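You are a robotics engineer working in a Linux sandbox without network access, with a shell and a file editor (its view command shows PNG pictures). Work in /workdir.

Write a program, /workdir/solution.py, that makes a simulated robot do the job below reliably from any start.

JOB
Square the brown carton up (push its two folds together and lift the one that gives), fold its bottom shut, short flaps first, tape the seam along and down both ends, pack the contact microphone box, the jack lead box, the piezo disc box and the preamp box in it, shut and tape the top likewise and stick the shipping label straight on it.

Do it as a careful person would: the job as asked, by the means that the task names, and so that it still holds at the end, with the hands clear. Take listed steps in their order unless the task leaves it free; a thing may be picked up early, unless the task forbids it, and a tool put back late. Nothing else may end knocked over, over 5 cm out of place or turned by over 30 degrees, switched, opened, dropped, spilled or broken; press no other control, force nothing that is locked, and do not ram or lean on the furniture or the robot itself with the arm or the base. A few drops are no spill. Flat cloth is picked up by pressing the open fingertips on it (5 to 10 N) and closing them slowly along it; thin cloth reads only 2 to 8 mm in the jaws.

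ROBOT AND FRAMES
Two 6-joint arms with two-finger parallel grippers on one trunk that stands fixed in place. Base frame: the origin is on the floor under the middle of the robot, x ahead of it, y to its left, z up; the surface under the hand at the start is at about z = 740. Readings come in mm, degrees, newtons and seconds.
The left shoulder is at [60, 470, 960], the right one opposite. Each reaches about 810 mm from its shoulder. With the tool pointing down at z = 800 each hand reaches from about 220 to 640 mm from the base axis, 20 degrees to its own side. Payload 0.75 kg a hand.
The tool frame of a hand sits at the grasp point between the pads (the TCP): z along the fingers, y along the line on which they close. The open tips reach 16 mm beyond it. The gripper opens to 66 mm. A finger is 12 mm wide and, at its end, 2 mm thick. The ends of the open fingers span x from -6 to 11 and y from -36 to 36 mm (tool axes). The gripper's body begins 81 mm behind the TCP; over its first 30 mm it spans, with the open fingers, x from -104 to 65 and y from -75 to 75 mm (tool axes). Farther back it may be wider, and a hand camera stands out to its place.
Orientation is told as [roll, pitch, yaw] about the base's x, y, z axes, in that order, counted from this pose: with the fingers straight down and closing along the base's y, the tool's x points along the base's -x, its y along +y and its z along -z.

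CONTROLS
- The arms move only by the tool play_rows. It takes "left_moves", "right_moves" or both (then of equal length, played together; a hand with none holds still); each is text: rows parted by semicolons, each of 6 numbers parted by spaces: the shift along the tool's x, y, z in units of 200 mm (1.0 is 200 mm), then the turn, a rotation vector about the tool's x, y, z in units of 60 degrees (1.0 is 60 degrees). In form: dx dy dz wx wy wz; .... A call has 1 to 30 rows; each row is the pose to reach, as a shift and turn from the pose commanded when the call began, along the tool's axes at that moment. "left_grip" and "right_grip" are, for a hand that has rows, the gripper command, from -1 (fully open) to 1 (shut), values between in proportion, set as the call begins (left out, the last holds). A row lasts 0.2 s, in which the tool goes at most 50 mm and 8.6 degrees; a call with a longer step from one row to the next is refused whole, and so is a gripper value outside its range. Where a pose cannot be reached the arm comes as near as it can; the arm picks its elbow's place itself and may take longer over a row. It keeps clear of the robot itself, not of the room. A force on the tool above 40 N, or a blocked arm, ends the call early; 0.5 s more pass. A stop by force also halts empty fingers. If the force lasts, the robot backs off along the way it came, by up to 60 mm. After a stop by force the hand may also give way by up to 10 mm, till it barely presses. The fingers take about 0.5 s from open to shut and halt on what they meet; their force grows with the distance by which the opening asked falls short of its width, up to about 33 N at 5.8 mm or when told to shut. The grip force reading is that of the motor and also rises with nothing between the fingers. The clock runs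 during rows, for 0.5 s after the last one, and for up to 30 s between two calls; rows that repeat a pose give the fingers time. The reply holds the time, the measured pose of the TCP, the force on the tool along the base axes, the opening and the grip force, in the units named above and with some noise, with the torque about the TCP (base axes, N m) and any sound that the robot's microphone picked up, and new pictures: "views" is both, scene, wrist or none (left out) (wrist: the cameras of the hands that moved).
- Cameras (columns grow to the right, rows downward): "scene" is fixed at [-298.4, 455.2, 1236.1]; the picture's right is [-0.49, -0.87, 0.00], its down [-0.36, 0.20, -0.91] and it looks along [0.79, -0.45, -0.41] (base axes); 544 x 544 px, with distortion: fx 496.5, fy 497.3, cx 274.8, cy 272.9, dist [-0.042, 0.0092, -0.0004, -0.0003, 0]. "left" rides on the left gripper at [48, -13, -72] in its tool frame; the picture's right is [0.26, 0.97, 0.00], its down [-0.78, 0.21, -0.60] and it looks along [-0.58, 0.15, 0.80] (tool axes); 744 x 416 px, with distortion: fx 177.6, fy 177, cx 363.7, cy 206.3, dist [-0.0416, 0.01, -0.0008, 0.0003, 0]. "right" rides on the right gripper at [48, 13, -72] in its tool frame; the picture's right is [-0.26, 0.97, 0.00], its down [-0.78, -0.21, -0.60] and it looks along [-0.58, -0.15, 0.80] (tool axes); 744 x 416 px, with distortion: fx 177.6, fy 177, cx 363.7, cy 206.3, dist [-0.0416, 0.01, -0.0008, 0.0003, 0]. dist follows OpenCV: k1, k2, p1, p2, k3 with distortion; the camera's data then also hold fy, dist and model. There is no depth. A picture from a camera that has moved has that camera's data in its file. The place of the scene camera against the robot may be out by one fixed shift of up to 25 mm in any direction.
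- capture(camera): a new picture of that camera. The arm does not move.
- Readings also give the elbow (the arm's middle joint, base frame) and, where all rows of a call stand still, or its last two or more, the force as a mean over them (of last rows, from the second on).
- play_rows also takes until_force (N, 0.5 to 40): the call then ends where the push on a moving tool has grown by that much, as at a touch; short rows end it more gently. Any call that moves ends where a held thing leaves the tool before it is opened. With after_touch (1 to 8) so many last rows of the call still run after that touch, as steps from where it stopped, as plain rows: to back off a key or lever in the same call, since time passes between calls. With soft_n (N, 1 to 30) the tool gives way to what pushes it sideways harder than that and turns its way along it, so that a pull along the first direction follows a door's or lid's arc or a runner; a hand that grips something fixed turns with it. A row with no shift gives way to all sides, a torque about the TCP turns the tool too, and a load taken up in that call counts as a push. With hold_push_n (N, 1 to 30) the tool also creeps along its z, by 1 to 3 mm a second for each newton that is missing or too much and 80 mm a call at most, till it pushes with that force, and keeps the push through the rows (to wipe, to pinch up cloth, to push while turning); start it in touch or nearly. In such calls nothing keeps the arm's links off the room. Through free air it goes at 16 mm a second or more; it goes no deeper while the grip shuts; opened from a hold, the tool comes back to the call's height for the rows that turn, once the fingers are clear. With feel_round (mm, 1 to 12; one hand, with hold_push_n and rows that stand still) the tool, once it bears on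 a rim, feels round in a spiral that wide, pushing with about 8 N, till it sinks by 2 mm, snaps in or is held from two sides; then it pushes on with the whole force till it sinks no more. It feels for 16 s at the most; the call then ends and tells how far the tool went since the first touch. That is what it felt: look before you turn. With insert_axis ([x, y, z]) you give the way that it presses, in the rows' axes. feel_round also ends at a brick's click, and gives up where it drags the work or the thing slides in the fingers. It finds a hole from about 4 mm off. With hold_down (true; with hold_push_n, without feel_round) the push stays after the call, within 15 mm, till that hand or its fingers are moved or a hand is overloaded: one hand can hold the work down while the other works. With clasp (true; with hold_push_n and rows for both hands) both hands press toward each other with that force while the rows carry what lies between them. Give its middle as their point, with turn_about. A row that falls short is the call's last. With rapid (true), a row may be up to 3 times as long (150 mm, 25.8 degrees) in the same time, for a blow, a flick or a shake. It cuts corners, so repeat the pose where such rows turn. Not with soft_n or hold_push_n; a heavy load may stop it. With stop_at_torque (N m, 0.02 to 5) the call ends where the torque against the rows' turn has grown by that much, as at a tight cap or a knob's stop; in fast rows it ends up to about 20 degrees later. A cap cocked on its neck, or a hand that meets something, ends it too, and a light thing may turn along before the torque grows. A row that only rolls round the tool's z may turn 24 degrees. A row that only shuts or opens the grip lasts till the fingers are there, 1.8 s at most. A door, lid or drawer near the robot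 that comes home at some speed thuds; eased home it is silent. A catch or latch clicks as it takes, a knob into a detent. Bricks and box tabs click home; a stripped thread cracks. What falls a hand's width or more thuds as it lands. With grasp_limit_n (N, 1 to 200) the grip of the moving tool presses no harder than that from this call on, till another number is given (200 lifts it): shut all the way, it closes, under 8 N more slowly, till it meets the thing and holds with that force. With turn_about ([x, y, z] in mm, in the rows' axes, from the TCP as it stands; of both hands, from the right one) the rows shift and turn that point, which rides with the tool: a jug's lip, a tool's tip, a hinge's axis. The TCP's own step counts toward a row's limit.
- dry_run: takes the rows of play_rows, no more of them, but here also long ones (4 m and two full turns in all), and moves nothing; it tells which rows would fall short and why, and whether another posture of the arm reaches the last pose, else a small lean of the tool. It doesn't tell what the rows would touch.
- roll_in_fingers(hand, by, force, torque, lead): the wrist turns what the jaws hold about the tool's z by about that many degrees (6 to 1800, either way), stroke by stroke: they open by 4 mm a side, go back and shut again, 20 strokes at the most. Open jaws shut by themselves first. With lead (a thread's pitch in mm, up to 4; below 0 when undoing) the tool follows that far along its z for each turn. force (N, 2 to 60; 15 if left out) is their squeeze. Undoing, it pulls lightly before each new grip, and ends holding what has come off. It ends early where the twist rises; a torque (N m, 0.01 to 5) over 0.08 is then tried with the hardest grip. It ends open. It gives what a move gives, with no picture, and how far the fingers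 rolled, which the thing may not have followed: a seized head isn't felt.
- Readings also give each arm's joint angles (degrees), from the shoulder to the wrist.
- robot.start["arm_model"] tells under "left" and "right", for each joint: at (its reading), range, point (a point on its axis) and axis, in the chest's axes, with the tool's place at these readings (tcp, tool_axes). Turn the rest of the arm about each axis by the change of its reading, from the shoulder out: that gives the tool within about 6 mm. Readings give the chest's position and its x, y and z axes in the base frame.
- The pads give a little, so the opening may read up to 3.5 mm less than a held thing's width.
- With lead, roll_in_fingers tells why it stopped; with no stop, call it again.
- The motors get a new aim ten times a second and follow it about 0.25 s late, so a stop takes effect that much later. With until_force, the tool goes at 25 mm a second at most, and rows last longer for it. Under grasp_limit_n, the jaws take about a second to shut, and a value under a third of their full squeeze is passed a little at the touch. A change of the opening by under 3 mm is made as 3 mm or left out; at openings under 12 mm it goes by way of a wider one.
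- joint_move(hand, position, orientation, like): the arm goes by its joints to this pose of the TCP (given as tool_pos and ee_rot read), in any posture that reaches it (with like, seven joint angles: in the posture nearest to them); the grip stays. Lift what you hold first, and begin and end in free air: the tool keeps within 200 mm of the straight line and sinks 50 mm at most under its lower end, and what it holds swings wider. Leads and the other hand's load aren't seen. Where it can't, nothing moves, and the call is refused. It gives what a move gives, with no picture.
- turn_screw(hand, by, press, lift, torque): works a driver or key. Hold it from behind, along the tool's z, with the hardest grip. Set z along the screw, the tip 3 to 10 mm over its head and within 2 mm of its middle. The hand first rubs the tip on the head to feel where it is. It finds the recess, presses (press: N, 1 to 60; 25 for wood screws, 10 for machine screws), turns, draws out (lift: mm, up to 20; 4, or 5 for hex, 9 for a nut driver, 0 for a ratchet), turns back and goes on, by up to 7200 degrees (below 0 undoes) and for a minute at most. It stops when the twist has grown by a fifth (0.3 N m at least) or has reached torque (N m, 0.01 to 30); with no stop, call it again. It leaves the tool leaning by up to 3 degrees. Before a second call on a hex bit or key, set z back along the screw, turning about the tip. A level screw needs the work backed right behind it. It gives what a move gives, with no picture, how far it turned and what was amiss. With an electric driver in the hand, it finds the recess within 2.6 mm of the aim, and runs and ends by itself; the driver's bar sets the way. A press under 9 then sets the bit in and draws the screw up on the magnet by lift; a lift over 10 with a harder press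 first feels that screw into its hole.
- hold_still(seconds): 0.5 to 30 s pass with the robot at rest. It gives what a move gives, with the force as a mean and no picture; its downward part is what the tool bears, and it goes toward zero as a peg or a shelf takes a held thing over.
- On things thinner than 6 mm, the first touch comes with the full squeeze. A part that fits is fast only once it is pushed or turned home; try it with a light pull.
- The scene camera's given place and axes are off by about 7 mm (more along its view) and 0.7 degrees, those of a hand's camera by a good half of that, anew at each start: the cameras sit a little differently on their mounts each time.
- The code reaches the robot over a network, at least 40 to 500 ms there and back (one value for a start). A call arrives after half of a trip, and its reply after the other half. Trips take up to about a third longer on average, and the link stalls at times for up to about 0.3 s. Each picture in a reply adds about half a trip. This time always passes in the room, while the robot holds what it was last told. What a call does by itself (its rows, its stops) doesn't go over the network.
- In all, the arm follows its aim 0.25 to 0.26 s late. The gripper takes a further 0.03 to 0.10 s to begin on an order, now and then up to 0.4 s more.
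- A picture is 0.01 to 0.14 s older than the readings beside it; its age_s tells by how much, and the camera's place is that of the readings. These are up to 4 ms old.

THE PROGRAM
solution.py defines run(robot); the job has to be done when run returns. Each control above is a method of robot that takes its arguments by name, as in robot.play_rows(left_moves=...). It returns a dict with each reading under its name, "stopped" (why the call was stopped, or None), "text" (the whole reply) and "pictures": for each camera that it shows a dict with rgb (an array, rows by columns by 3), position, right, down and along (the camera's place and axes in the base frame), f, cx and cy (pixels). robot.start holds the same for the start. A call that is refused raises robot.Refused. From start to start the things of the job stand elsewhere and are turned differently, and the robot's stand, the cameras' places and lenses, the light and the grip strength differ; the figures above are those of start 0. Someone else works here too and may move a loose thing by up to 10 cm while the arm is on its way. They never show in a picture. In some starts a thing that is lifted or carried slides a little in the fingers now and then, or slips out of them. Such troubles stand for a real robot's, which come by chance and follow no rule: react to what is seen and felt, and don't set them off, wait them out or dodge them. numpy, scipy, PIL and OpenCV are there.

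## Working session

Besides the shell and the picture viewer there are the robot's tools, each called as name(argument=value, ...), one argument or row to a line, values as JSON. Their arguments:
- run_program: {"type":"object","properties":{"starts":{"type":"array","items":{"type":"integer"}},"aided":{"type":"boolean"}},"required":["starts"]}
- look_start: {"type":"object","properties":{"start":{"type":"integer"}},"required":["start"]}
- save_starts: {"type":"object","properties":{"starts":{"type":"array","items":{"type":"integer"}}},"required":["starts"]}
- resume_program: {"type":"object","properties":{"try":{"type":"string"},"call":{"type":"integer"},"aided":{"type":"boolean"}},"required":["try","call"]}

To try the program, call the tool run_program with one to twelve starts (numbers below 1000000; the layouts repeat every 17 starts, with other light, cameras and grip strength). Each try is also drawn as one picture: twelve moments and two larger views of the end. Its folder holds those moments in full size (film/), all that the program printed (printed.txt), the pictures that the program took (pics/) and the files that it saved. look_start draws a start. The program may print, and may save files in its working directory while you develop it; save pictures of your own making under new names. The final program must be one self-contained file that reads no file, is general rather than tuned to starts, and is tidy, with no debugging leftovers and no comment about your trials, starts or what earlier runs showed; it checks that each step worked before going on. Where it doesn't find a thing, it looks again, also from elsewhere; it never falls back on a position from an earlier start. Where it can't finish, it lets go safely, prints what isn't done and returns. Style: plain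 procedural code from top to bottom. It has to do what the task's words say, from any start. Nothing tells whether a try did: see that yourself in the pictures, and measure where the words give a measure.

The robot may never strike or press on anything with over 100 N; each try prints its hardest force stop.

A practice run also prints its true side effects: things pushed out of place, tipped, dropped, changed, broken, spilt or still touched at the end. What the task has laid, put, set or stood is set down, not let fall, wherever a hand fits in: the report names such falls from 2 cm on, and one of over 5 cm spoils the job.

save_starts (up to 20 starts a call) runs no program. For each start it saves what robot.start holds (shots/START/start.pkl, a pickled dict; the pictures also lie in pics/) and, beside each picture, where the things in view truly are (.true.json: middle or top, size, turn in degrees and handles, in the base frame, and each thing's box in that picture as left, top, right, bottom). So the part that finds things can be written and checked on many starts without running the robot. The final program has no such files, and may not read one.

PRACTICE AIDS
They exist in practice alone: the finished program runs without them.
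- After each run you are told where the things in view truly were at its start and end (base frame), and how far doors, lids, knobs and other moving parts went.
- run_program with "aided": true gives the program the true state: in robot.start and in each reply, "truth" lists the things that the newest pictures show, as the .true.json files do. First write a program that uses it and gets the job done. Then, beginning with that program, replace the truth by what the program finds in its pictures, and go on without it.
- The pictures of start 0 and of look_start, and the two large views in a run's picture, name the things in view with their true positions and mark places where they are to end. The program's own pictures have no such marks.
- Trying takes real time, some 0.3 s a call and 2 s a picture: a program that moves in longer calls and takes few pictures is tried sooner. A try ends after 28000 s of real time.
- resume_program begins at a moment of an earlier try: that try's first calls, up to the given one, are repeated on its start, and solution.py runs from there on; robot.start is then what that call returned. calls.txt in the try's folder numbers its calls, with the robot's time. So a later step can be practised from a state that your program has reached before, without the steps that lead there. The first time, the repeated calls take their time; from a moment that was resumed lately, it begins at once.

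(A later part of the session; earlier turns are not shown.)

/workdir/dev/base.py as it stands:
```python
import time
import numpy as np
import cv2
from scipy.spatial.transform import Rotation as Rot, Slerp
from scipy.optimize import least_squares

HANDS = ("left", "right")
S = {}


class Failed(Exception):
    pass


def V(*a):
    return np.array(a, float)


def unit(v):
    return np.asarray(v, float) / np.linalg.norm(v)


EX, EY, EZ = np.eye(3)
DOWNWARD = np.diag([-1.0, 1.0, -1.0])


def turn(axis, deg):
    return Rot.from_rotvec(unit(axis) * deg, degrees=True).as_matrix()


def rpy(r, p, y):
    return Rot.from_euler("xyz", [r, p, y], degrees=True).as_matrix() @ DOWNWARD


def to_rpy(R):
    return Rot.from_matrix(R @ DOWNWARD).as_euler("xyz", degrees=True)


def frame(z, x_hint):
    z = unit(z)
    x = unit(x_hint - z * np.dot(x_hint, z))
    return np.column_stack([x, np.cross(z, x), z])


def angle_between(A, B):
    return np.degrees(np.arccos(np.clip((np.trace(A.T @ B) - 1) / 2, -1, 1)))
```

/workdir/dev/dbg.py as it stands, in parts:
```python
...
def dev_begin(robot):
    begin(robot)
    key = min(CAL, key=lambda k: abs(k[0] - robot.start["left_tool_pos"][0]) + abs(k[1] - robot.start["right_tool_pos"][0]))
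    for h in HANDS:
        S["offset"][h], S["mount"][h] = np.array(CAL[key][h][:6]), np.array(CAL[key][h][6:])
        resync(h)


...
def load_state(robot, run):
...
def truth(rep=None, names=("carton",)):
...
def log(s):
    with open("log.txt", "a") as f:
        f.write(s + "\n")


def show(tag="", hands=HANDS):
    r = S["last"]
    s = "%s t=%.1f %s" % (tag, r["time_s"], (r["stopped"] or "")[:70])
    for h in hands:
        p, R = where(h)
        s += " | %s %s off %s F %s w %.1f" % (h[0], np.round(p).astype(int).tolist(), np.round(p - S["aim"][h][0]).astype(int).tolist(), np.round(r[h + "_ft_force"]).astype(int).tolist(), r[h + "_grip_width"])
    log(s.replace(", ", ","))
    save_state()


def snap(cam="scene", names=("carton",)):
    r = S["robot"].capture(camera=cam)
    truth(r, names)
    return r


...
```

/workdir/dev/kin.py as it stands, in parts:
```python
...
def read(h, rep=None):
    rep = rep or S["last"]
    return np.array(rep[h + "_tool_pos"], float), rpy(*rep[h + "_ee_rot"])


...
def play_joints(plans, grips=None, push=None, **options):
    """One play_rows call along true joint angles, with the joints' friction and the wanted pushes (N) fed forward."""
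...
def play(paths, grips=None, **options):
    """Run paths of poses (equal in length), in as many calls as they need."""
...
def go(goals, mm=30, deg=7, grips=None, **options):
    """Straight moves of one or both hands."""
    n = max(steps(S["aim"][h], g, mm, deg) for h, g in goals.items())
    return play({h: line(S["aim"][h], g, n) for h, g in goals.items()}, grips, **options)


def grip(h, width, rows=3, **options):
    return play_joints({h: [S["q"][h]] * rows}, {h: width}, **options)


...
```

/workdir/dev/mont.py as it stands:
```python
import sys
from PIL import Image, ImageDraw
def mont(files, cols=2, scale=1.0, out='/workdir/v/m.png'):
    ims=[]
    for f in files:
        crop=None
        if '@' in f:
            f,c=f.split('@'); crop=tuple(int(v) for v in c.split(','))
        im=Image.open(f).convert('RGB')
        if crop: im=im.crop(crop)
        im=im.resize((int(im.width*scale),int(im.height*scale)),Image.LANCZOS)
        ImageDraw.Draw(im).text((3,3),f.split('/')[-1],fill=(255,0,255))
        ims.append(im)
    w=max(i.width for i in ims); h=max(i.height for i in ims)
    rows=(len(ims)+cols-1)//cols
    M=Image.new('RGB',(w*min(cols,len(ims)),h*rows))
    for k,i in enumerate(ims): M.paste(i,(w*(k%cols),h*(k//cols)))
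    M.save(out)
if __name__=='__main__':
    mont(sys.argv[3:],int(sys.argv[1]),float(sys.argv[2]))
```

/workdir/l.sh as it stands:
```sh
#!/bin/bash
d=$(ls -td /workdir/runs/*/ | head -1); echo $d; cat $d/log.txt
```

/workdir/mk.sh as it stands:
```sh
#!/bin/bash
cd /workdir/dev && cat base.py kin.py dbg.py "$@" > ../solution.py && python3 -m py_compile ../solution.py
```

run_program(
  starts=[2],
  aided=true,
)

```text
start 2: the program ran to its end; ended at 23 s after 18 calls; force stops 0; side effects: pk carton is still touched; pk carton left is still touched; picture: runs/010_start2/film.png
truly, at the start (base frame, mm): contact microphone box middle [626.0, 345.0, 767.0], turned 122.0 degrees; brown carton inside top [432.0, 85.0, 818.0], turned -90.0 degrees; jack lead box middle [378.0, 418.0, 765.0], turned 158.0 degrees; piezo disc box middle [503.0, 290.0, 763.0], turned -22.0 degrees; preamp box middle [370.0, 242.0, 762.0], turned 78.0 degrees; shipping label middle [504.0, -426.0, 815.0], turned -98.0 degrees; brown carton back bottom flap middle [388.0, -65.0, 751.0], turned to 0.0 degrees (shut 90.0, open 0.0); brown carton front bottom flap middle [388.0, 85.0, 742.0], turned to 0.0 degrees (shut 90.0, open 0.0); brown carton left bottom flap middle [392.0, 115.0, 748.0], turned to 0.0 degrees (shut 90.0, open 0.0); order board middle [503.0, 354.0, 744.0], turned -93.0 degrees; brown carton back wall middle [475.0, -65.0, 751.0], turned to 178.0 degrees (shut 90.0, open 0.0); brown carton left wall middle [475.0, 115.0, 748.0], turned to 2.0 degrees (shut 90.0, open 0.0); brown carton left top flap middle [557.0, 115.0, 748.0], turned to 0.0 degrees (shut 90.0, open 0.0); brown carton back top flap middle [561.0, -65.0, 751.0],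 turned to 0.0 degrees (shut 90.0, open 0.0); brown carton front top flap middle [561.0, 85.0, 742.0], turned to 0.0 degrees (shut 90.0, open 0.0); red tape gun middle [498.0, -258.0, 769.0], turned 6.0 degrees
truly, at the end (base frame, mm): brown carton middle [459.0, 34.0, 745.0], turned -76.0 degrees; contact microphone box middle [626.0, 345.0, 767.0], turned 122.0 degrees; brown carton inside top [419.0, 22.0, 822.0], turned -76.0 degrees; jack lead box middle [378.0, 418.0, 765.0], turned 158.0 degrees; piezo disc box middle [503.0, 290.0, 763.0], turned -22.0 degrees; preamp box middle [369.0, 241.0, 762.0], turned 78.0 degrees; shipping label middle [504.0, -426.0, 815.0], turned -98.0 degrees; brown carton back bottom flap middle [411.0, -132.0, 749.0], turned to 0.0 degrees (shut 90.0, open 0.0); brown carton left wall middle [452.0, 64.0, 753.0], turned to 2.0 degrees (shut 90.0, open 0.0); brown carton left bottom flap middle [372.0, 44.0, 753.0], turned to 0.0 degrees (shut 90.0, open 0.0); brown carton back wall middle [495.0, -111.0, 749.0], turned to 178.0 degrees (shut 90.0, open 0.0); brown carton front bottom flap middle [376.0, 14.0, 745.0], turned to 0.0 degrees (shut 90.0, open 0.0); brown carton left top flap middle [533.0, 83.0, 753.0], turned to 0.0 degrees (shut 90.0, open 0.0); brown carton front top flap middle [543.0, 55.0, 745.0], turned to 0.0 degrees (shut 90.0, open 0.0); brown carton back top flap middle [579.0, -91.0, 749.0], turned to 0.0 degrees (shut 90.0, open 0.0); red tape gun middle [503.0, -273.0, 769.0], turned -2.0 degrees
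truly, parts that move: brown carton back bottom flap turns from 90 (shut) to 0 (open) degrees: 0 at the start, 0 to 0 on the way, 0 at the end; brown carton front bottom flap turns from 90 (shut) to 0 (open) degrees: 0 at the start, 0 to 0 on the way, 0 at the end; brown carton left bottom flap turns from 90 (shut) to 0 (open) degrees: 0 at the start, 0 to 0 on the way, 0 at the end; brown carton back wall turns from 90 (shut) to 0 (open) degrees: 178 at the start, 178 to 178 on the way, 178 at the end; brown carton left wall turns from 90 (shut) to 0 (open) degrees: 2 at the start, 2 to 2 on the way, 2 at the end; brown carton left top flap turns from 90 (shut) to 0 (open) degrees: 0 at the start, 0 to 0 on the way, 0 at the end; brown carton back top flap turns from 90 (shut) to 0 (open) degrees: 0 at the start, 0 to 0 on the way, 0 at the end; brown carton front top flap turns from 90 (shut) to 0 (open) degrees: 0 at the start, 0 to 0 on the way, 0 at the end
```

```bash
cd /workdir && ./l.sh
```

```text
/workdir/runs/010_start2/
above t=3.4  | l [443,213,832] off [1,0,-1] F [-5,4,1] w 0.0 | r [443,-191,832] off [1,2,-2] F [-6,-4,1] w 0.0
down t=5.0  | l [440,215,767] off [-2,1,-2] F [-1,1,3] w 0.0 | r [439,-190,767] off [-3,3,-3] F [-1,-1,3] w 0.0
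table t=9.4  | l [442,214,757] off [0,1,1] F [-19,13,23] w 0.0 | r [441,-195,758] off [-1,-2,-3] F [0,1,-1] w 0.0
in t=11.2  | l [449,209,756] off [7,5,0] F [-10,10,13] w 0.0 | r [444,-183,765] off [2,0,4] F [-7,-4,2] w 0.0
push10 t=13.2  | l [448,196,757] off [6,-7,1] F [-6,11,5] w 0.0 | r [438,-169,767] off [-4,14,6] F [-4,-9,4] w 0.0
push20 t=15.2  | l [421,152,761] off [-21,-52,5] F [-4,4,2] w 0.0 | r [417,-133,773] off [-25,50,12] F [-2,-3,0] w 0.0
push28 t=17.2  | l [410,137,761] off [-32,-67,5] F [-2,2,-1] w 0.0 | r [409,-115,778] off [-33,68,17] F [-4,-3,0] w 0.0
   truth: Kb=0 Kt=0 Kw=178 brown carton [459, 35, 745] yaw -76.0 tilt 2 fb=0 ft=0 lb=0 lt=0 lw=2
   truth: Kb=0 Kt=0 Kw=178 brown carton [459, 35, 745] yaw -76.0 tilt 2 fb=0 ft=0 lb=0 lt=0 lw=2
up755 t=19.0  | l [410,136,761] off [-32,-67,5] F [-2,2,-1] w 0.0 | r [410,-114,786] off [-32,69,18] F [8,6,-6] w 0.0
   truth: Kb=0 Kt=0 Kw=178 brown carton [459, 35, 745] yaw -76.0 tilt 2 fb=0 ft=0 lb=0 lt=0 lw=2
up765 t=20.7  | l [411,136,762] off [-31,-67,6] F [-1,3,0] w 0.0 | r [410,-114,796] off [-32,69,18] F [6,4,-5] w 0.0
   truth: Kb=0 Kt=0 Kw=178 brown carton [459, 35, 745] yaw -76.0 tilt 2 fb=0 ft=0 lb=0 lt=0 lw=2
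up780 t=22.9  | l [410,136,762] off [-32,-67,6] F [-2,2,0] w 0.0 | r [409,-116,810] off [-33,67,17] F [4,3,-5] w 0.0
   truth: Kb=0 Kt=0 Kw=178 brown carton [459, 35, 745] yaw -76.0 tilt 2 fb=0 ft=0 lb=0 lt=0 lw=2
```

```bash
cd /workdir && cat > dev/e5.py <<'EOF'
def edge(p, R): return (p - R @ V(-6, 0, 16), R)

def run(robot):
    dev_begin(robot)
    X, YL = 442, 190
    RL = frame(V(0, -0.38, -1), V(0, 1, 0))
    RR = frame(V(0, -0.1, -1), V(0, -1, 0))
    YR = YL - 360
    def both(dl, zl, dr, zr): return {"left": edge(V(X, YL + dl, zl), RL), "right": edge(V(X, YR - dr, zr), RR)}
    go(both(12, 820, 12, 820), grips={"left": 0, "right": 0}); show("above")
    go(both(12, 756, 12, 756), mm=15); show("down")
    go(both(12, 743, 12, 739), mm=4); show("table")
    go(both(2, 743, 2, 739), mm=2); show("in")
    for f in (10, 20):
        go(both(2, 743, 2, 739), push={"left": V(0, -f, 0), "right": V(0, f, 0)}); 
        play_joints({h: [S["q"][h]] * 3 for h in HANDS}); show("push%d" % f)
    snap("left"); snap("right")
    for z in (748, 758, 775):
        go(both(2, 743, 2, z), mm=2, views="scene"); show("up%d" % z); truth()
EOF
./mk.sh e5.py
```

```text
(no output)
```

run_program(
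  starts=[2],
  aided=true,
)

```text
start 2: the program ran to its end; ended at 19 s after 13 calls; force stops 0; side effects: pk carton is still touched; pk carton back is still touched; pk carton left is still touched; picture: runs/011_start2/film.png
truly, at the start (base frame, mm): contact microphone box middle [626.0, 345.0, 767.0], turned 122.0 degrees; brown carton inside top [432.0, 85.0, 818.0], turned -90.0 degrees; jack lead box middle [378.0, 418.0, 765.0], turned 158.0 degrees; piezo disc box middle [503.0, 290.0, 763.0], turned -22.0 degrees; preamp box middle [370.0, 242.0, 762.0], turned 78.0 degrees; shipping label middle [504.0, -426.0, 815.0], turned -98.0 degrees; brown carton back bottom flap middle [388.0, -65.0, 751.0], turned to 0.0 degrees (shut 90.0, open 0.0); brown carton front bottom flap middle [388.0, 85.0, 742.0], turned to 0.0 degrees (shut 90.0, open 0.0); brown carton left bottom flap middle [392.0, 115.0, 748.0], turned to 0.0 degrees (shut 90.0, open 0.0); order board middle [503.0, 354.0, 744.0], turned -93.0 degrees; brown carton back wall middle [475.0, -65.0, 751.0], turned to 178.0 degrees (shut 90.0, open 0.0); brown carton left wall middle [475.0, 115.0, 748.0], turned to 2.0 degrees (shut 90.0, open 0.0); brown carton left top flap middle [557.0, 115.0, 748.0], turned to 0.0 degrees (shut 90.0, open 0.0); brown carton back top flap middle [561.0, -65.0, 751.0], turned to 0.0 degrees (shut 90.0, open 0.0); brown carton front top flap middle [561.0, 85.0, 742.0], turned to 0.0 degrees (shut 90.0, open 0.0); red tape gun middle [498.0, -258.0, 769.0], turned 6.0 degrees
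truly, at the end (base frame, mm): brown carton middle [481.0, 89.0, 742.0], turned -90.0 degrees; contact microphone box middle [626.0, 345.0, 767.0], turned 122.0 degrees; brown carton inside top [438.0, 89.0, 819.0], turned -90.0 degrees; jack lead box middle [378.0, 418.0, 765.0], turned 158.0 degrees; piezo disc box middle [503.0, 290.0, 763.0], turned -22.0 degrees; preamp box middle [370.0, 242.0, 762.0], turned 78.0 degrees; shipping label middle [504.0, -426.0, 815.0], turned -98.0 degrees; brown carton left wall middle [480.0, 123.0, 768.0], turned to 16.5 degrees (shut 90.0, open 0.0); brown carton right wall middle [481.0, -88.0, 763.0], turned to 16.5 degrees (shut 90.0, open 0.0); brown carton left bottom flap middle [398.0, 122.0, 767.0], turned to 0.0 degrees (shut 90.0, open 0.0); brown carton right bottom flap middle [399.0, -89.0, 763.0], turned to 0.0 degrees (shut 90.0, open 0.0); brown carton back wall middle [481.0, -55.0, 788.0], turned to 163.5 degrees (shut 90.0, open 0.0); red tape gun middle [498.0, -258.0, 769.0], turned 6.0 degrees; brown carton front bottom flap middle [394.0, 89.0, 742.0], turned to 0.4 degrees (shut 90.0, open 0.0); brown carton back bottom flap middle [395.0, -55.0, 788.0], turned to 0.0 degrees (shut 90.0, open 0.0); brown carton right top flap middle [564.0, -88.0, 764.0], turned to -0.0 degrees (shut 90.0, open 0.0)
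truly, parts that move: brown carton back bottom flap turns from 90 (shut) to 0 (open) degrees: 0 at the start, 0 to 0 on the way, 0 at the end; brown carton front bottom flap turns from 90 (shut) to 0 (open) degrees: 0 at the start, 0 to 0.4 on the way, 0.4 at the end; brown carton left bottom flap turns from 90 (shut) to 0 (open) degrees: 0 at the start, 0 to 0 on the way, 0 at the end; brown carton back wall turns from 90 (shut) to 0 (open) degrees: 178 at the start, 163.5 to 178 on the way, 163.5 at the end; brown carton left wall turns from 90 (shut) to 0 (open) degrees: 2 at the start, 2 to 16.5 on the way, 16.5 at the end; brown carton left top flap turns from 90 (shut) to 0 (open) degrees: 0 at the start, 0 to 0 on the way, 0 at the end; brown carton back top flap turns from 90 (shut) to 0 (open) degrees: 0 at the start, 0 to 0 on the way, 0 at the end; brown carton front top flap turns from 90 (shut) to 0 (open) degrees: 0 at the start, 0 to 0 on the way, 0 at the end
```

```bash
cd /workdir && ./l.sh
```

```text
/workdir/runs/011_start2/
above t=3.4  | l [443,213,832] off [1,0,-1] F [-5,4,1] w 0.0 | r [442,-185,835] off [0,1,-2] F [1,0,3] w 0.0
down t=5.0  | l [442,215,768] off [0,1,-1] F [0,1,3] w 0.0 | r [442,-185,771] off [0,1,-2] F [1,0,3] w 0.0
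table t=6.7  | l [441,216,757] off [-1,2,1] F [-10,5,13] w 0.0 | r [442,-185,754] off [0,2,-1] F [1,2,4] w 0.0
in t=8.5  | l [446,211,757] off [4,8,1] F [-13,11,14] w 0.0 | r [441,-176,755] off [-1,0,-1] F [-7,-7,2] w 0.0
push10 t=10.5  | l [445,203,757] off [3,-1,1] F [-7,15,3] w 0.0 | r [441,-170,755] off [-1,6,0] F [-7,-16,3] w 0.0
push20 t=12.5  | l [446,202,756] off [4,-1,0] F [-4,22,3] w 0.0 | r [445,-170,756] off [3,6,0] F [-7,-26,2] w 0.0
   truth: Kb=0 Kt=0 Kw=178 brown carton [481, 92, 743] yaw -90.0 tilt 0 fb=0 lb=0 lt=0 lw=2
   truth: Kb=0 Kw=178 brown carton [481, 92, 743] yaw -90.0 tilt 0 fb=0 lb=0 lw=2 rb=-0 rt=-0 rw=2
up748 t=14.4  | l [446,203,756] off [4,0,0] F [-4,22,2] w 0.0 | r [446,-170,760] off [4,7,-4] F [6,-16,-5] w 0.0
   truth: Kb=0 Kw=176 brown carton [481, 92, 742] yaw -90.0 tilt 0 fb=0 lb=0 lw=4 rb=-0 rt=-0 rw=4
up758 t=16.1  | l [446,203,756] off [4,-1,1] F [-5,23,2] w 0.0 | r [449,-168,773] off [7,8,-1] F [9,-13,-4] w 0.0
   truth: Kb=0 Kw=171 brown carton [482, 92, 742] yaw -90.0 tilt 0 fb=0 lb=0 lw=9 rb=0 rt=-0 rw=9
up775 t=18.5  | l [445,200,757] off [3,-4,1] F [-4,20,1] w 0.0 | r [448,-167,792] off [6,9,1] F [4,-16,-3] w 0.0
   truth: Kb=0 Kw=164 brown carton [481, 89, 742] yaw -90.0 tilt 0 fb=0 lb=0 lw=16 rb=0 rt=-0 rw=16
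```

```bash
cd /workdir
cat > dev/e6.py <<'EOF'
def edge(p, R, up=0): return (p - R @ V(-6, 0, 16 - up), R)

def run(robot):
    load_state(robot, "011_start2")
    X, YB = 442, -16
    def at(a):
        R = frame(V(0, np.interp(a, [16, 90], [-0.1, 0.5]), -1), V(0, -1, 0))
        a = np.radians(a)
        return edge(V(X, YB - 4 - 150 * np.cos(a), 747 + 150 * np.sin(a)), R, 12)
    L = S["aim"]["left"]
    for a0, a1, f in [(16, 30, 8), (30, 60, 3), (60, 90, 0)]:
        play({"left": [L] * 12, "right": [at(a) for a in np.linspace(a0, a1, 13)[1:]]}, views="scene", push={"left": V(0, -f, 0), "right": V(0, f, 0)}); show("a%d" % a1); truth()
    for a1 in (90, 110, 125):
        play({"right": [at(a) for a in np.linspace(90, a1, 7)[1:]]}, views="scene"); show("a%d" % a1); truth()
        p, R = at(90)
        go({"right": (p + V(0, -70, -15), R)}, mm=15, views="scene"); show("off"); truth()
        robot.hold_still(seconds=4); snap()
        go({"right": at(90)}, mm=15)
EOF
./mk.sh e6.py
```

```text
(no output)
```

resume_program(
  try="runs/011_start2",
  call=13,
  aided=true,
)

```text
start 2: the program ran to its end; ended at 58 s after 18 calls; force stops 0; side effects: none; picture: runs/012_start2/film.png
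truly, at the start (base frame, mm): contact microphone box middle [626.0, 345.0, 767.0], turned 122.0 degrees; brown carton inside top [432.0, 85.0, 818.0], turned -90.0 degrees; jack lead box middle [378.0, 418.0, 765.0], turned 158.0 degrees; piezo disc box middle [503.0, 290.0, 763.0], turned -22.0 degrees; preamp box middle [370.0, 242.0, 762.0], turned 78.0 degrees; shipping label middle [504.0, -426.0, 815.0], turned -98.0 degrees; brown carton back bottom flap middle [388.0, -65.0, 751.0], turned to 0.0 degrees (shut 90.0, open 0.0); brown carton front bottom flap middle [388.0, 85.0, 742.0], turned to 0.0 degrees (shut 90.0, open 0.0); brown carton left bottom flap middle [392.0, 115.0, 748.0], turned to 0.0 degrees (shut 90.0, open 0.0); order board middle [503.0, 354.0, 744.0], turned -93.0 degrees; brown carton back wall middle [475.0, -65.0, 751.0], turned to 178.0 degrees (shut 90.0, open 0.0); brown carton left wall middle [475.0, 115.0, 748.0], turned to 2.0 degrees (shut 90.0, open 0.0); brown carton left top flap middle [557.0, 115.0, 748.0], turned to 0.0 degrees (shut 90.0, open 0.0); brown carton back top flap middle [561.0, -65.0, 751.0], turned to 0.0 degrees (shut 90.0, open 0.0); brown carton front top flap middle [561.0, 85.0, 742.0], turned to 0.0 degrees (shut 90.0, open 0.0); red tape gun middle [498.0, -258.0, 769.0], turned 6.0 degrees
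truly, at the end (base frame, mm): contact microphone box middle [627.0, 368.0, 767.0], turned 125.0 degrees; brown carton inside top [464.0, 141.0, 818.0], turned -91.0 degrees; jack lead box middle [375.0, 426.0, 765.0], turned 162.0 degrees; piezo disc box middle [511.0, 318.0, 763.0], turned -18.0 degrees; preamp box middle [375.0, 263.0, 765.0], turned 100.0 degrees; shipping label middle [504.0, -426.0, 815.0], turned -98.0 degrees; brown carton left wall middle [507.0, 178.0, 777.0], turned to 25.0 degrees (shut 90.0, open 0.0); brown carton left bottom flap middle [424.0, 179.0, 777.0], turned to 1.0 degrees (shut 90.0, open 0.0); brown carton back bottom flap middle [418.0, 6.0, 809.0], turned to 0.0 degrees (shut 90.0, open 0.0); order board middle [504.0, 371.0, 744.0], turned -90.0 degrees; brown carton back wall middle [504.0, 4.0, 809.0], turned to 155.0 degrees (shut 90.0, open 0.0); brown carton front bottom flap middle [420.0, 141.0, 742.0], turned to 0.4 degrees (shut 90.0, open 0.0); brown carton left top flap middle [589.0, 177.0, 777.0], turned to 0.8 degrees (shut 90.0, open 0.0); brown carton front top flap middle [593.0, 139.0, 742.0], turned to 0.6 degrees (shut 90.0, open 0.0); brown carton back top flap middle [591.0, 3.0, 809.0], turned to 0.0 degrees (shut 90.0, open 0.0); brown carton right top flap middle [586.0, -35.0, 774.0], turned to -0.0 degrees (shut 90.0, open 0.0)
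truly, parts that move: brown carton back bottom flap turns from 90 (shut) to 0 (open) degrees: 0 at the start, 0 to 0 on the way, 0 at the end; brown carton front bottom flap turns from 90 (shut) to 0 (open) degrees: 0 at the start, 0 to 0.4 on the way, 0.4 at the end; brown carton left bottom flap turns from 90 (shut) to 0 (open) degrees: 0 at the start, 0 to 2.6 on the way, 1 at the end; brown carton back wall turns from 90 (shut) to 0 (open) degrees: 178 at the start, 110.7 to 178 on the way, 155 at the end; brown carton left wall turns from 90 (shut) to 0 (open) degrees: 2 at the start, 2 to 69.3 on the way, 25 at the end; brown carton left top flap turns from 90 (shut) to 0 (open) degrees: 0 at the start, 0 to 3 on the way, 0.8 at the end; brown carton back top flap turns from 90 (shut) to 0 (open) degrees: 0 at the start, 0 to 0 on the way, 0 at the end; brown carton front top flap turns from 90 (shut) to 0 (open) degrees: 0 at the start, 0 to 0.9 on the way, 0.6 at the end
state /workdir/runs/011_start2/state_00018.5.pkl time 18.5
```

```bash
cd /workdir && ./l.sh
```

```text
/workdir/runs/012_start2/
a30 t=21.6  | l [445,199,757] off [3,-4,1] F [-1,8,5] w 0.0 | r [446,-155,824] off [4,1,-2] F [8,-2,-2] w 0.0
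   truth: Kb=0 Kt=0 Kw=150 fb=0 ft=0 lb=0 lt=0 lw=30
a60 t=24.7  | l [445,200,757] off [3,-4,1] F [-1,2,3] w 0.0 | r [445,-103,880] off [3,-1,1] F [0,-4,0] w 0.0
   truth: Kb=0 Kt=0 Kw=119 fb=0 lb=0 lt=0 lw=61 rb=0 rt=-0
a90 t=27.8  | l [457,217,758] off [15,13,2] F [-2,10,9] w 0.0 | r [475,-66,891] off [33,-39,-7] F [-8,-22,1] w 0.0
   truth: Kb=0 Kt=0 Kw=111 fb=0 lb=0 lt=0 lw=69 rb=0 rt=-0
a90 t=29.6  | l [457,217,758] off [15,14,2] F [-3,11,7] w 0.0 | r [475,-65,891] off [33,-38,-7] F [-8,-20,1] w 0.0
   truth: Kb=0 Kt=0 Kw=111 fb=0 lb=0 lt=0 lw=69 rb=0 rt=-0
off t=31.3  | l [449,207,757] off [7,3,1] F [-2,3,5] w 0.0 | r [441,-100,876] off [-1,-3,-7] F [10,6,-3] w 0.0
   truth: Kb=0 Kt=0 Kw=121 fb=0 lb=0 lt=0 lw=59 rb=0 rt=-0
   truth: Kb=0 Kt=0 Kw=122 fb=0 lb=0 lt=0 lw=58 rb=0 rt=-0
a110 t=39.6 stopped in row 6 (right hand): the arm was blocked (hand on something  | l [466,231,758] off [24,27,2] F [0,2,0] w 0.0 | r [509,-57,881] off [0,0,0] F [11,5,2] w 0.0
   truth: Kb=0 Kw=113 brown carton [515, 124, 742] yaw -80.0 tilt 0 fb=0 lb=0 lt=3 lw=67 rb=0 rt=-0
off t=41.5  | l [465,230,758] off [23,27,2] F [-1,1,0] w 0.0 | r [439,-94,881] off [-3,3,-2] F [9,6,-3] w 0.0
   truth: Kb=0 Kt=0 Kw=134 fb=0 lb=2 lt=1 lw=46 rb=0 rt=-0
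   truth: Kb=0 Kt=0 Kw=135 fb=0 lb=2 lt=1 lw=45 rb=0 rt=-0
a125 t=49.9 stopped in row 6 (right hand): the arm was blocked (hand on something  | l [481,259,760] off [39,56,4] F [-3,4,2] w 0.0 | r [503,-28,877] off [0,0,0] F [13,9,0] w 0.0
   truth: Kb=0 Kw=112 fb=0 ft=1 lb=1 lt=1 lw=68 rb=0 rt=-0
off t=52.0  | l [480,257,760] off [38,53,4] F [0,0,0] w 0.0 | r [440,-95,887] off [-2,2,4] F [9,6,-2] w 0.0
   truth: Kb=0 Kt=0 Kw=155 fb=0 ft=1 lb=1 lt=1 lw=25 rb=-0
   truth: Kb=0 Kt=0 Kw=155 fb=0 ft=1 lb=1 lt=1 lw=25 rb=-0
```

```bash
cd /workdir && ls runs/012_start2/pics/*.png | head; python3 dev/mont.py 3 1.6 $(ls runs/012_start2/pics/*_scene.png | sed -n '2,4p' | sed 's/$/@80,120,400,340/')
```

```text
runs/012_start2/pics/016_scene.png
runs/012_start2/pics/017_scene.png
runs/012_start2/pics/018_scene.png
runs/012_start2/pics/019_scene.png
runs/012_start2/pics/020_scene.png
runs/012_start2/pics/021_scene.png
runs/012_start2/pics/023_scene.png
runs/012_start2/pics/025_scene.png
runs/012_start2/pics/026_scene.png
runs/012_start2/pics/028_scene.png
```

View /workdir/v/m.png

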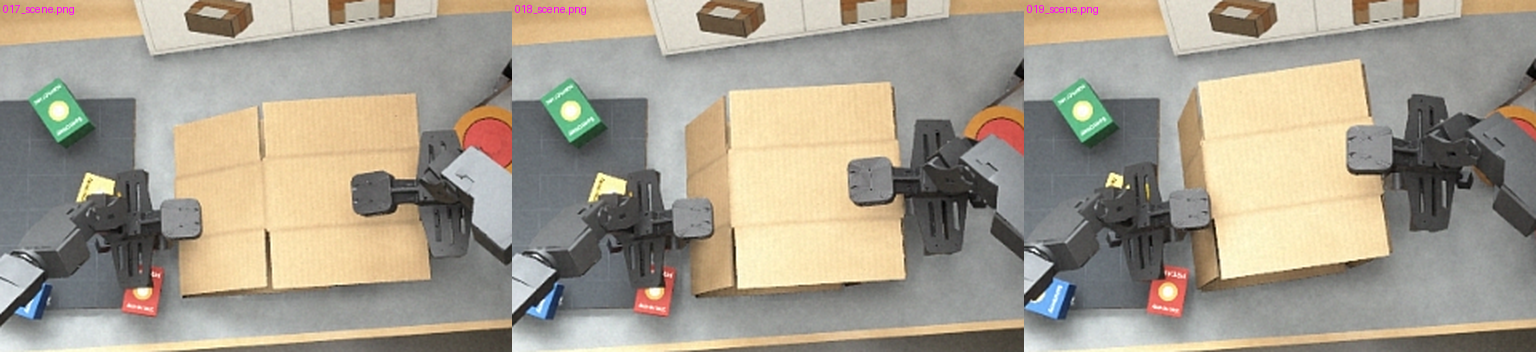

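```bash
cd /workdir
ls runs/003_start2/pics/*.png runs/004_start2/pics/*.png | xargs -n1 basename | tr '\n' ' '; ls v
```

```text
000_left.png 000_right.png 000_scene.png 002_left.png 002_right.png 004_left.png 004_right.png 000_left.png 000_right.png 000_scene.png 002_right.png 003_right.png 007_right.png 011_right.png f_006_start2_left_0.png
f_006_start2_left_1.png
f_006_start2_left_10.png
f_006_start2_left_11.png
f_006_start2_left_12.png
f_006_start2_left_13.png
f_006_start2_left_14.png
f_006_start2_left_15.png
f_006_start2_left_16.png
f_006_start2_left_17.png
f_006_start2_left_18.png
f_006_start2_left_19.png
f_006_start2_left_2.png
f_006_start2_left_20.png
f_006_start2_left_21.png
f_006_start2_left_22.png
f_006_start2_left_3.png
f_006_start2_left_4.png
f_006_start2_left_5.png
f_006_start2_left_6.png
f_006_start2_left_7.png
f_006_start2_left_8.png
f_006_start2_left_9.png
f_006_start2_right_0.png
f_006_start2_right_1.png
f_006_start2_right_10.png
f_006_start2_right_11.png
f_006_start2_right_12.png
f_006_start2_right_13.png
f_006_start2_right_14.png
f_006_start2_right_15.png
f_006_start2_right_16.png
f_006_start2_right_17.png
f_006_start2_right_18.png
f_006_start2_right_19.png
f_006_start2_right_2.png
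f_006_start2_right_20.png
f_006_start2_right_21.png
f_006_start2_right_22.png
f_006_start2_right_3.png
f_006_start2_right_4.png
f_006_start2_right_5.png
f_006_start2_right_6.png
f_006_start2_right_7.png
f_006_start2_right_8.png
f_006_start2_right_9.png
f_006_start3_left_0.png
f_006_start3_left_1.png
f_006_start3_left_10.png
f_006_start3_left_11.png
f_006_start3_left_12.png
f_006_start3_left_13.png
f_006_start3_left_14.png
f_006_start3_left_15.png
f_006_start3_left_16.png
f_006_start3_left_17.png
f_006_start3_left_18.png
f_006_start3_left_19.png
f_006_start3_left_2.png
f_006_start3_left_20.png
f_006_start3_left_21.png
f_006_start3_left_22.png
f_006_start3_left_3.png
f_006_start3_left_4.png
f_006_start3_left_5.png
f_006_start3_left_6.png
f_006_start3_left_7.png
f_006_start3_left_8.png
f_006_start3_left_9.png
f_006_start3_right_0.png
f_006_start3_right_1.png
f_006_start3_right_10.png
f_006_start3_right_11.png
f_006_start3_right_12.png
f_006_start3_right_13.png
f_006_start3_right_14.png
f_006_start3_right_15.png
f_006_start3_right_16.png
f_006_start3_right_17.png
f_006_start3_right_18.png
f_006_start3_right_19.png
f_006_start3_right_2.png
f_006_start3_right_20.png
f_006_start3_right_21.png
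f_006_start3_right_22.png
f_006_start3_right_3.png
f_006_start3_right_4.png
f_006_start3_right_5.png
f_006_start3_right_6.png
f_006_start3_right_7.png
f_006_start3_right_8.png
f_006_start3_right_9.png
fit.pkl
m.png
scene_0.png
scene_12.png
scene_6.png
z.png
```

```bash
cd /workdir && rm v/f_006*; python3 dev/mont.py 2 1.5 runs/004_start2/pics/002_right.png@150,0,650,300 runs/004_start2/pics/003_right.png@150,0,650,300 runs/004_start2/pics/007_right.png@150,0,650,300 runs/004_start2/pics/011_right.png@150,0,650,300
```

```text
(no output)
```

View /workdir/v/m.png

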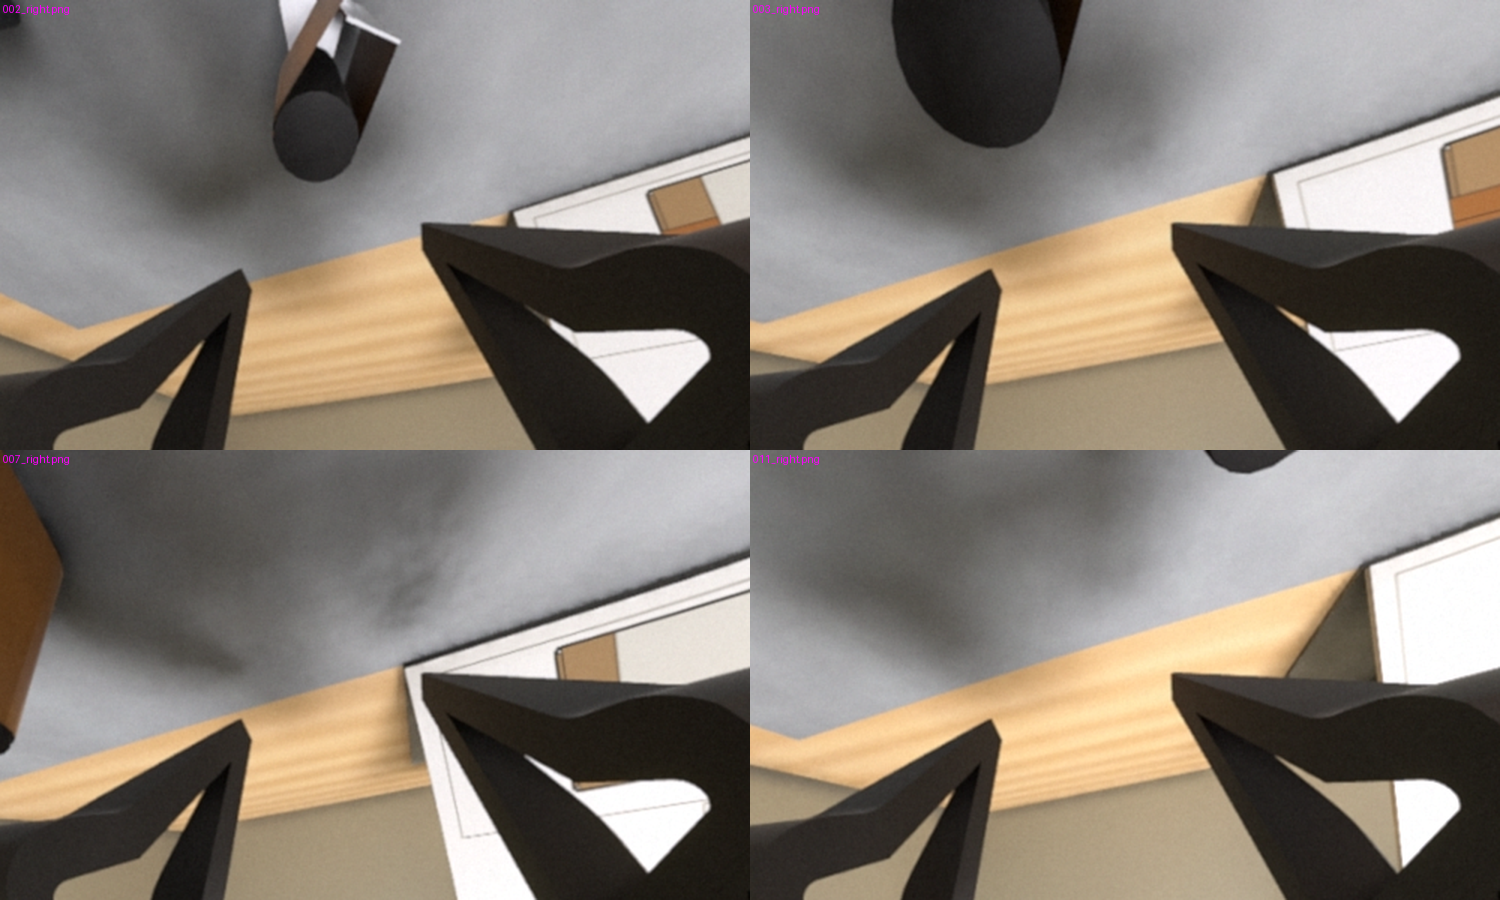

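```bash
cd /workdir && python3 dev/mont.py 2 1.9 runs/003_start2/pics/002_right.png@180,0,580,260 runs/003_start2/pics/004_right.png@180,0,580,260 && python3 - <<'EOF'
from PIL import Image
a=Image.open('/workdir/v/m.png')
b=Image.open('/workdir/shots/2/pics/000_scene.png').crop((340,145,440,305)).resize((309,494),Image.LANCZOS)
m=Image.new('RGB',(a.width+309,a.height)); m.paste(a,(0,0)); m.paste(b,(a.width,0)); m.save('/workdir/v/m.png')
EOF
```

```text
(no output)
```

View /workdir/v/m.png

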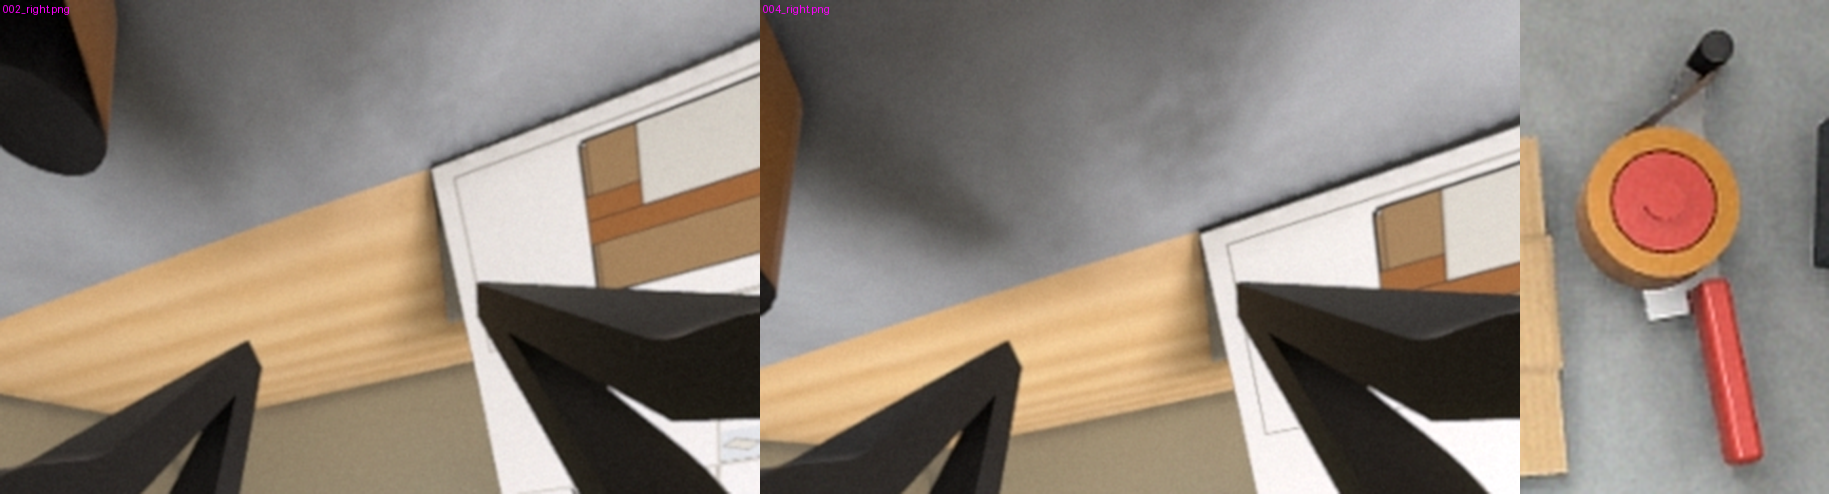

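```bash
cd /workdir && python3 - <<'EOF'
s=open('dev/dbg.py').read()
s=s.replace('''def show(tag="", hands=HANDS):''','''def forces(h, tag=""):
    r = S["last"] = S["robot"].hold_still(seconds=0.6)
    log("   %s F %s M %s grip %s w %s" % (tag, r.get(h + "_mean force", r[h + "_ft_force"]), r[h + "_wrist_torque"], r[h + "_gripper_force"], r[h + "_grip_width"]))


def show(tag="", hands=HANDS):''')
open('dev/dbg.py','w').write(s)
EOF
cat > dev/e7.py <<'EOF'
def run(robot):
    dev_begin(robot)
    G = turn(EZ, 6); g0 = V(498, -258, 769)
    p = g0 + G @ V(-45, -16.3, -2)
    R = frame(-EZ, -G[:, 0])
    go({"right": (p + V(0, 0, 90), R)}, grips={"right": 66}, views="wrist"); show("above", ["right"]); truth(names=("gun",))
    go({"right": (p, R)}, mm=15, views="wrist"); show("at", ["right"])
    grip("right", 0, views="wrist"); show("shut", ["right"]); truth(names=("gun",)); forces("right")
    go({"right": (p + V(0, 0, 15), R)}, mm=5, views="both"); show("up", ["right"]); truth(names=("gun",)); forces("right")
    go({"right": (p + V(0, 0, 100), R)}, mm=10, views="both"); show("up", ["right"]); truth(names=("gun",)); forces("right")
    robot.hold_still(seconds=5); snap("right", ("gun",))
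    go({"right": (p + V(0, 0, 95), R)}, mm=10); show("dn", ["right"]); forces("right")
    go({"right": (p + V(0, 0, 230), R)}, mm=20); show("up", ["right"]); forces("right")
    R2 = frame(V(1, 0, 0), EZ)
    go({"right": (V(450, -120, 1010), R2)}, mm=15, deg=5, views="both"); show("horizontal", ["right"]); truth(names=("gun",)); forces("right")
    snap("left", ("gun",))
EOF
./mk.sh e7.py
```

```text
(no output)
```

run_program(
  starts=[2],
  aided=true,
)

```text
start 2: the program ran to its end; ended at 35 s after 18 calls; force stops 0; side effects: pk gun is still touched; picture: runs/013_start2/film.png
truly, at the start (base frame, mm): contact microphone box middle [626.0, 345.0, 767.0], turned 122.0 degrees; brown carton inside top [432.0, 85.0, 818.0], turned -90.0 degrees; jack lead box middle [378.0, 418.0, 765.0], turned 158.0 degrees; piezo disc box middle [503.0, 290.0, 763.0], turned -22.0 degrees; preamp box middle [370.0, 242.0, 762.0], turned 78.0 degrees; shipping label middle [504.0, -426.0, 815.0], turned -98.0 degrees; brown carton back bottom flap middle [388.0, -65.0, 751.0], turned to 0.0 degrees (shut 90.0, open 0.0); brown carton front bottom flap middle [388.0, 85.0, 742.0], turned to 0.0 degrees (shut 90.0, open 0.0); brown carton left bottom flap middle [392.0, 115.0, 748.0], turned to 0.0 degrees (shut 90.0, open 0.0); order board middle [503.0, 354.0, 744.0], turned -93.0 degrees; brown carton back wall middle [475.0, -65.0, 751.0], turned to 178.0 degrees (shut 90.0, open 0.0); brown carton left wall middle [475.0, 115.0, 748.0], turned to 2.0 degrees (shut 90.0, open 0.0); brown carton left top flap middle [557.0, 115.0, 748.0], turned to 0.0 degrees (shut 90.0, open 0.0); brown carton back top flap middle [561.0, -65.0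, 751.0], turned to 0.0 degrees (shut 90.0, open 0.0); brown carton front top flap middle [561.0, 85.0, 742.0], turned to 0.0 degrees (shut 90.0, open 0.0); red tape gun middle [498.0, -258.0, 769.0], turned 6.0 degrees
truly, at the end (base frame, mm): contact microphone box middle [626.0, 345.0, 767.0], turned 122.0 degrees; brown carton inside top [432.0, 85.0, 818.0], turned -90.0 degrees; jack lead box middle [378.0, 418.0, 765.0], turned 158.0 degrees; piezo disc box middle [503.0, 290.0, 763.0], turned -22.0 degrees; preamp box middle [370.0, 242.0, 762.0], turned 78.0 degrees; shipping label middle [504.0, -426.0, 815.0], turned -98.0 degrees; red tape gun middle [481.0, -139.0, 954.0], turned -1.0 degrees; brown carton back wall middle [475.0, -65.0, 751.0], turned to 178.0 degrees (shut 90.0, open 0.0); brown carton back bottom flap middle [388.0, -65.0, 751.0], turned to 0.0 degrees (shut 90.0, open 0.0); brown carton back top flap middle [561.0, -65.0, 751.0], turned to 0.0 degrees (shut 90.0, open 0.0); brown carton front bottom flap middle [388.0, 85.0, 742.0], turned to 0.0 degrees (shut 90.0, open 0.0); brown carton left wall middle [475.0, 115.0, 748.0], turned to 2.0 degrees (shut 90.0, open 0.0); brown carton front top flap middle [561.0, 85.0, 742.0], turned to 0.0 degrees (shut 90.0, open 0.0); brown carton left bottom flap middle [392.0, 115.0, 748.0], turned to 0.0 degrees (shut 90.0, open 0.0); order board middle [503.0, 354.0, 744.0], turned -93.0 degrees; brown carton left top flap middle [557.0, 115.0, 748.0], turned to 0.0 degrees (shut 90.0, open 0.0)
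truly, parts that move: brown carton back bottom flap turns from 90 (shut) to 0 (open) degrees: 0 at the start, 0 to 0 on the way, 0 at the end; brown carton front bottom flap turns from 90 (shut) to 0 (open) degrees: 0 at the start, 0 to 0 on the way, 0 at the end; brown carton left bottom flap turns from 90 (shut) to 0 (open) degrees: 0 at the start, 0 to 0 on the way, 0 at the end; brown carton back wall turns from 90 (shut) to 0 (open) degrees: 178 at the start, 178 to 178 on the way, 178 at the end; brown carton left wall turns from 90 (shut) to 0 (open) degrees: 2 at the start, 2 to 2 on the way, 2 at the end; brown carton left top flap turns from 90 (shut) to 0 (open) degrees: 0 at the start, 0 to 0 on the way, 0 at the end; brown carton back top flap turns from 90 (shut) to 0 (open) degrees: 0 at the start, 0 to 0 on the way, 0 at the end; brown carton front top flap turns from 90 (shut) to 0 (open) degrees: 0 at the start, 0 to 0 on the way, 0 at the end
```

```bash
cd /workdir && ./l.sh
```

```text
/workdir/runs/013_start2/
above t=3.2  | r [453,-277,855] off [-2,2,-2] F [0,-1,3] w 65.9
   truth: red tape gun [498, -258, 769] yaw 6.0 tilt 0
at t=5.1  | r [452,-277,765] off [-3,2,-2] F [2,1,2] w 65.9
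shut t=6.7  | r [452,-278,763] off [-3,1,-4] F [-1,-1,3] w 21.6
   truth: red tape gun [498, -255, 769] yaw 4.0 tilt 0
    F [-1.03, -0.93, 2.33] M [0.16, -0.13, -0.1] grip 33.0 w 21.6
up t=9.2  | r [447,-280,770] off [-8,-2,-12] F [3,2,-10] w 21.9
   truth: red tape gun [493, -257, 774] yaw 5.0 tilt 2
    F [4.5, 2.12, -9.69] M [-0.09, 0.09, 0.03] grip 32.7 w 21.6
up t=12.9  | r [448,-278,856] off [-7,1,-11] F [2,1,-10] w 21.9
   truth: red tape gun [494, -254, 837] yaw 6.0 tilt 27
    F [1.87, 0.95, -10.24] M [-0.07, -0.04, 0.01] grip 33.1 w 21.6
   truth: red tape gun [495, -254, 838] yaw 6.0 tilt 30
dn t=20.8  | r [451,-278,855] off [-4,1,-7] F [2,2,1] w 21.6
    F [0.42, 0.73, 1.13] M [-0.18, -0.06, 0.02] grip 33.0 w 21.6
up t=24.1  | r [452,-280,984] off [-3,-1,-13] F [2,1,-10] w 21.6
    F [1.6, 1.16, -9.02] M [-0.05, -0.01, -0.06] grip 32.5 w 21.6
horizontal t=33.9  | r [449,-121,996] off [-1,-1,-14] F [3,9,-10] w 21.6
   truth: red tape gun [481, -138, 954] yaw 0.0 tilt 127
    F [2.74, 6.47, -9.41] M [0.11, 0.02, -0.16] grip 33.1 w 21.6
   truth: red tape gun [481, -139, 954] yaw -1.0 tilt 127
```

```bash
cd /workdir && ls runs/013_start2/pics/*.png | xargs -n1 basename | tr '\n' ' '; P=runs/013_start2/pics; python3 dev/mont.py 2 1.0 $(ls $P/*_right.png | sed -n '2,4p;6p;8p') $(ls $P/*_left.png | tail -1)
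```

```text
000_left.png 000_right.png 000_scene.png 001_right.png 002_right.png 004_right.png 006_right.png 006_scene.png 008_right.png 008_scene.png 012_right.png 019_right.png 019_scene.png 021_left.png 
```

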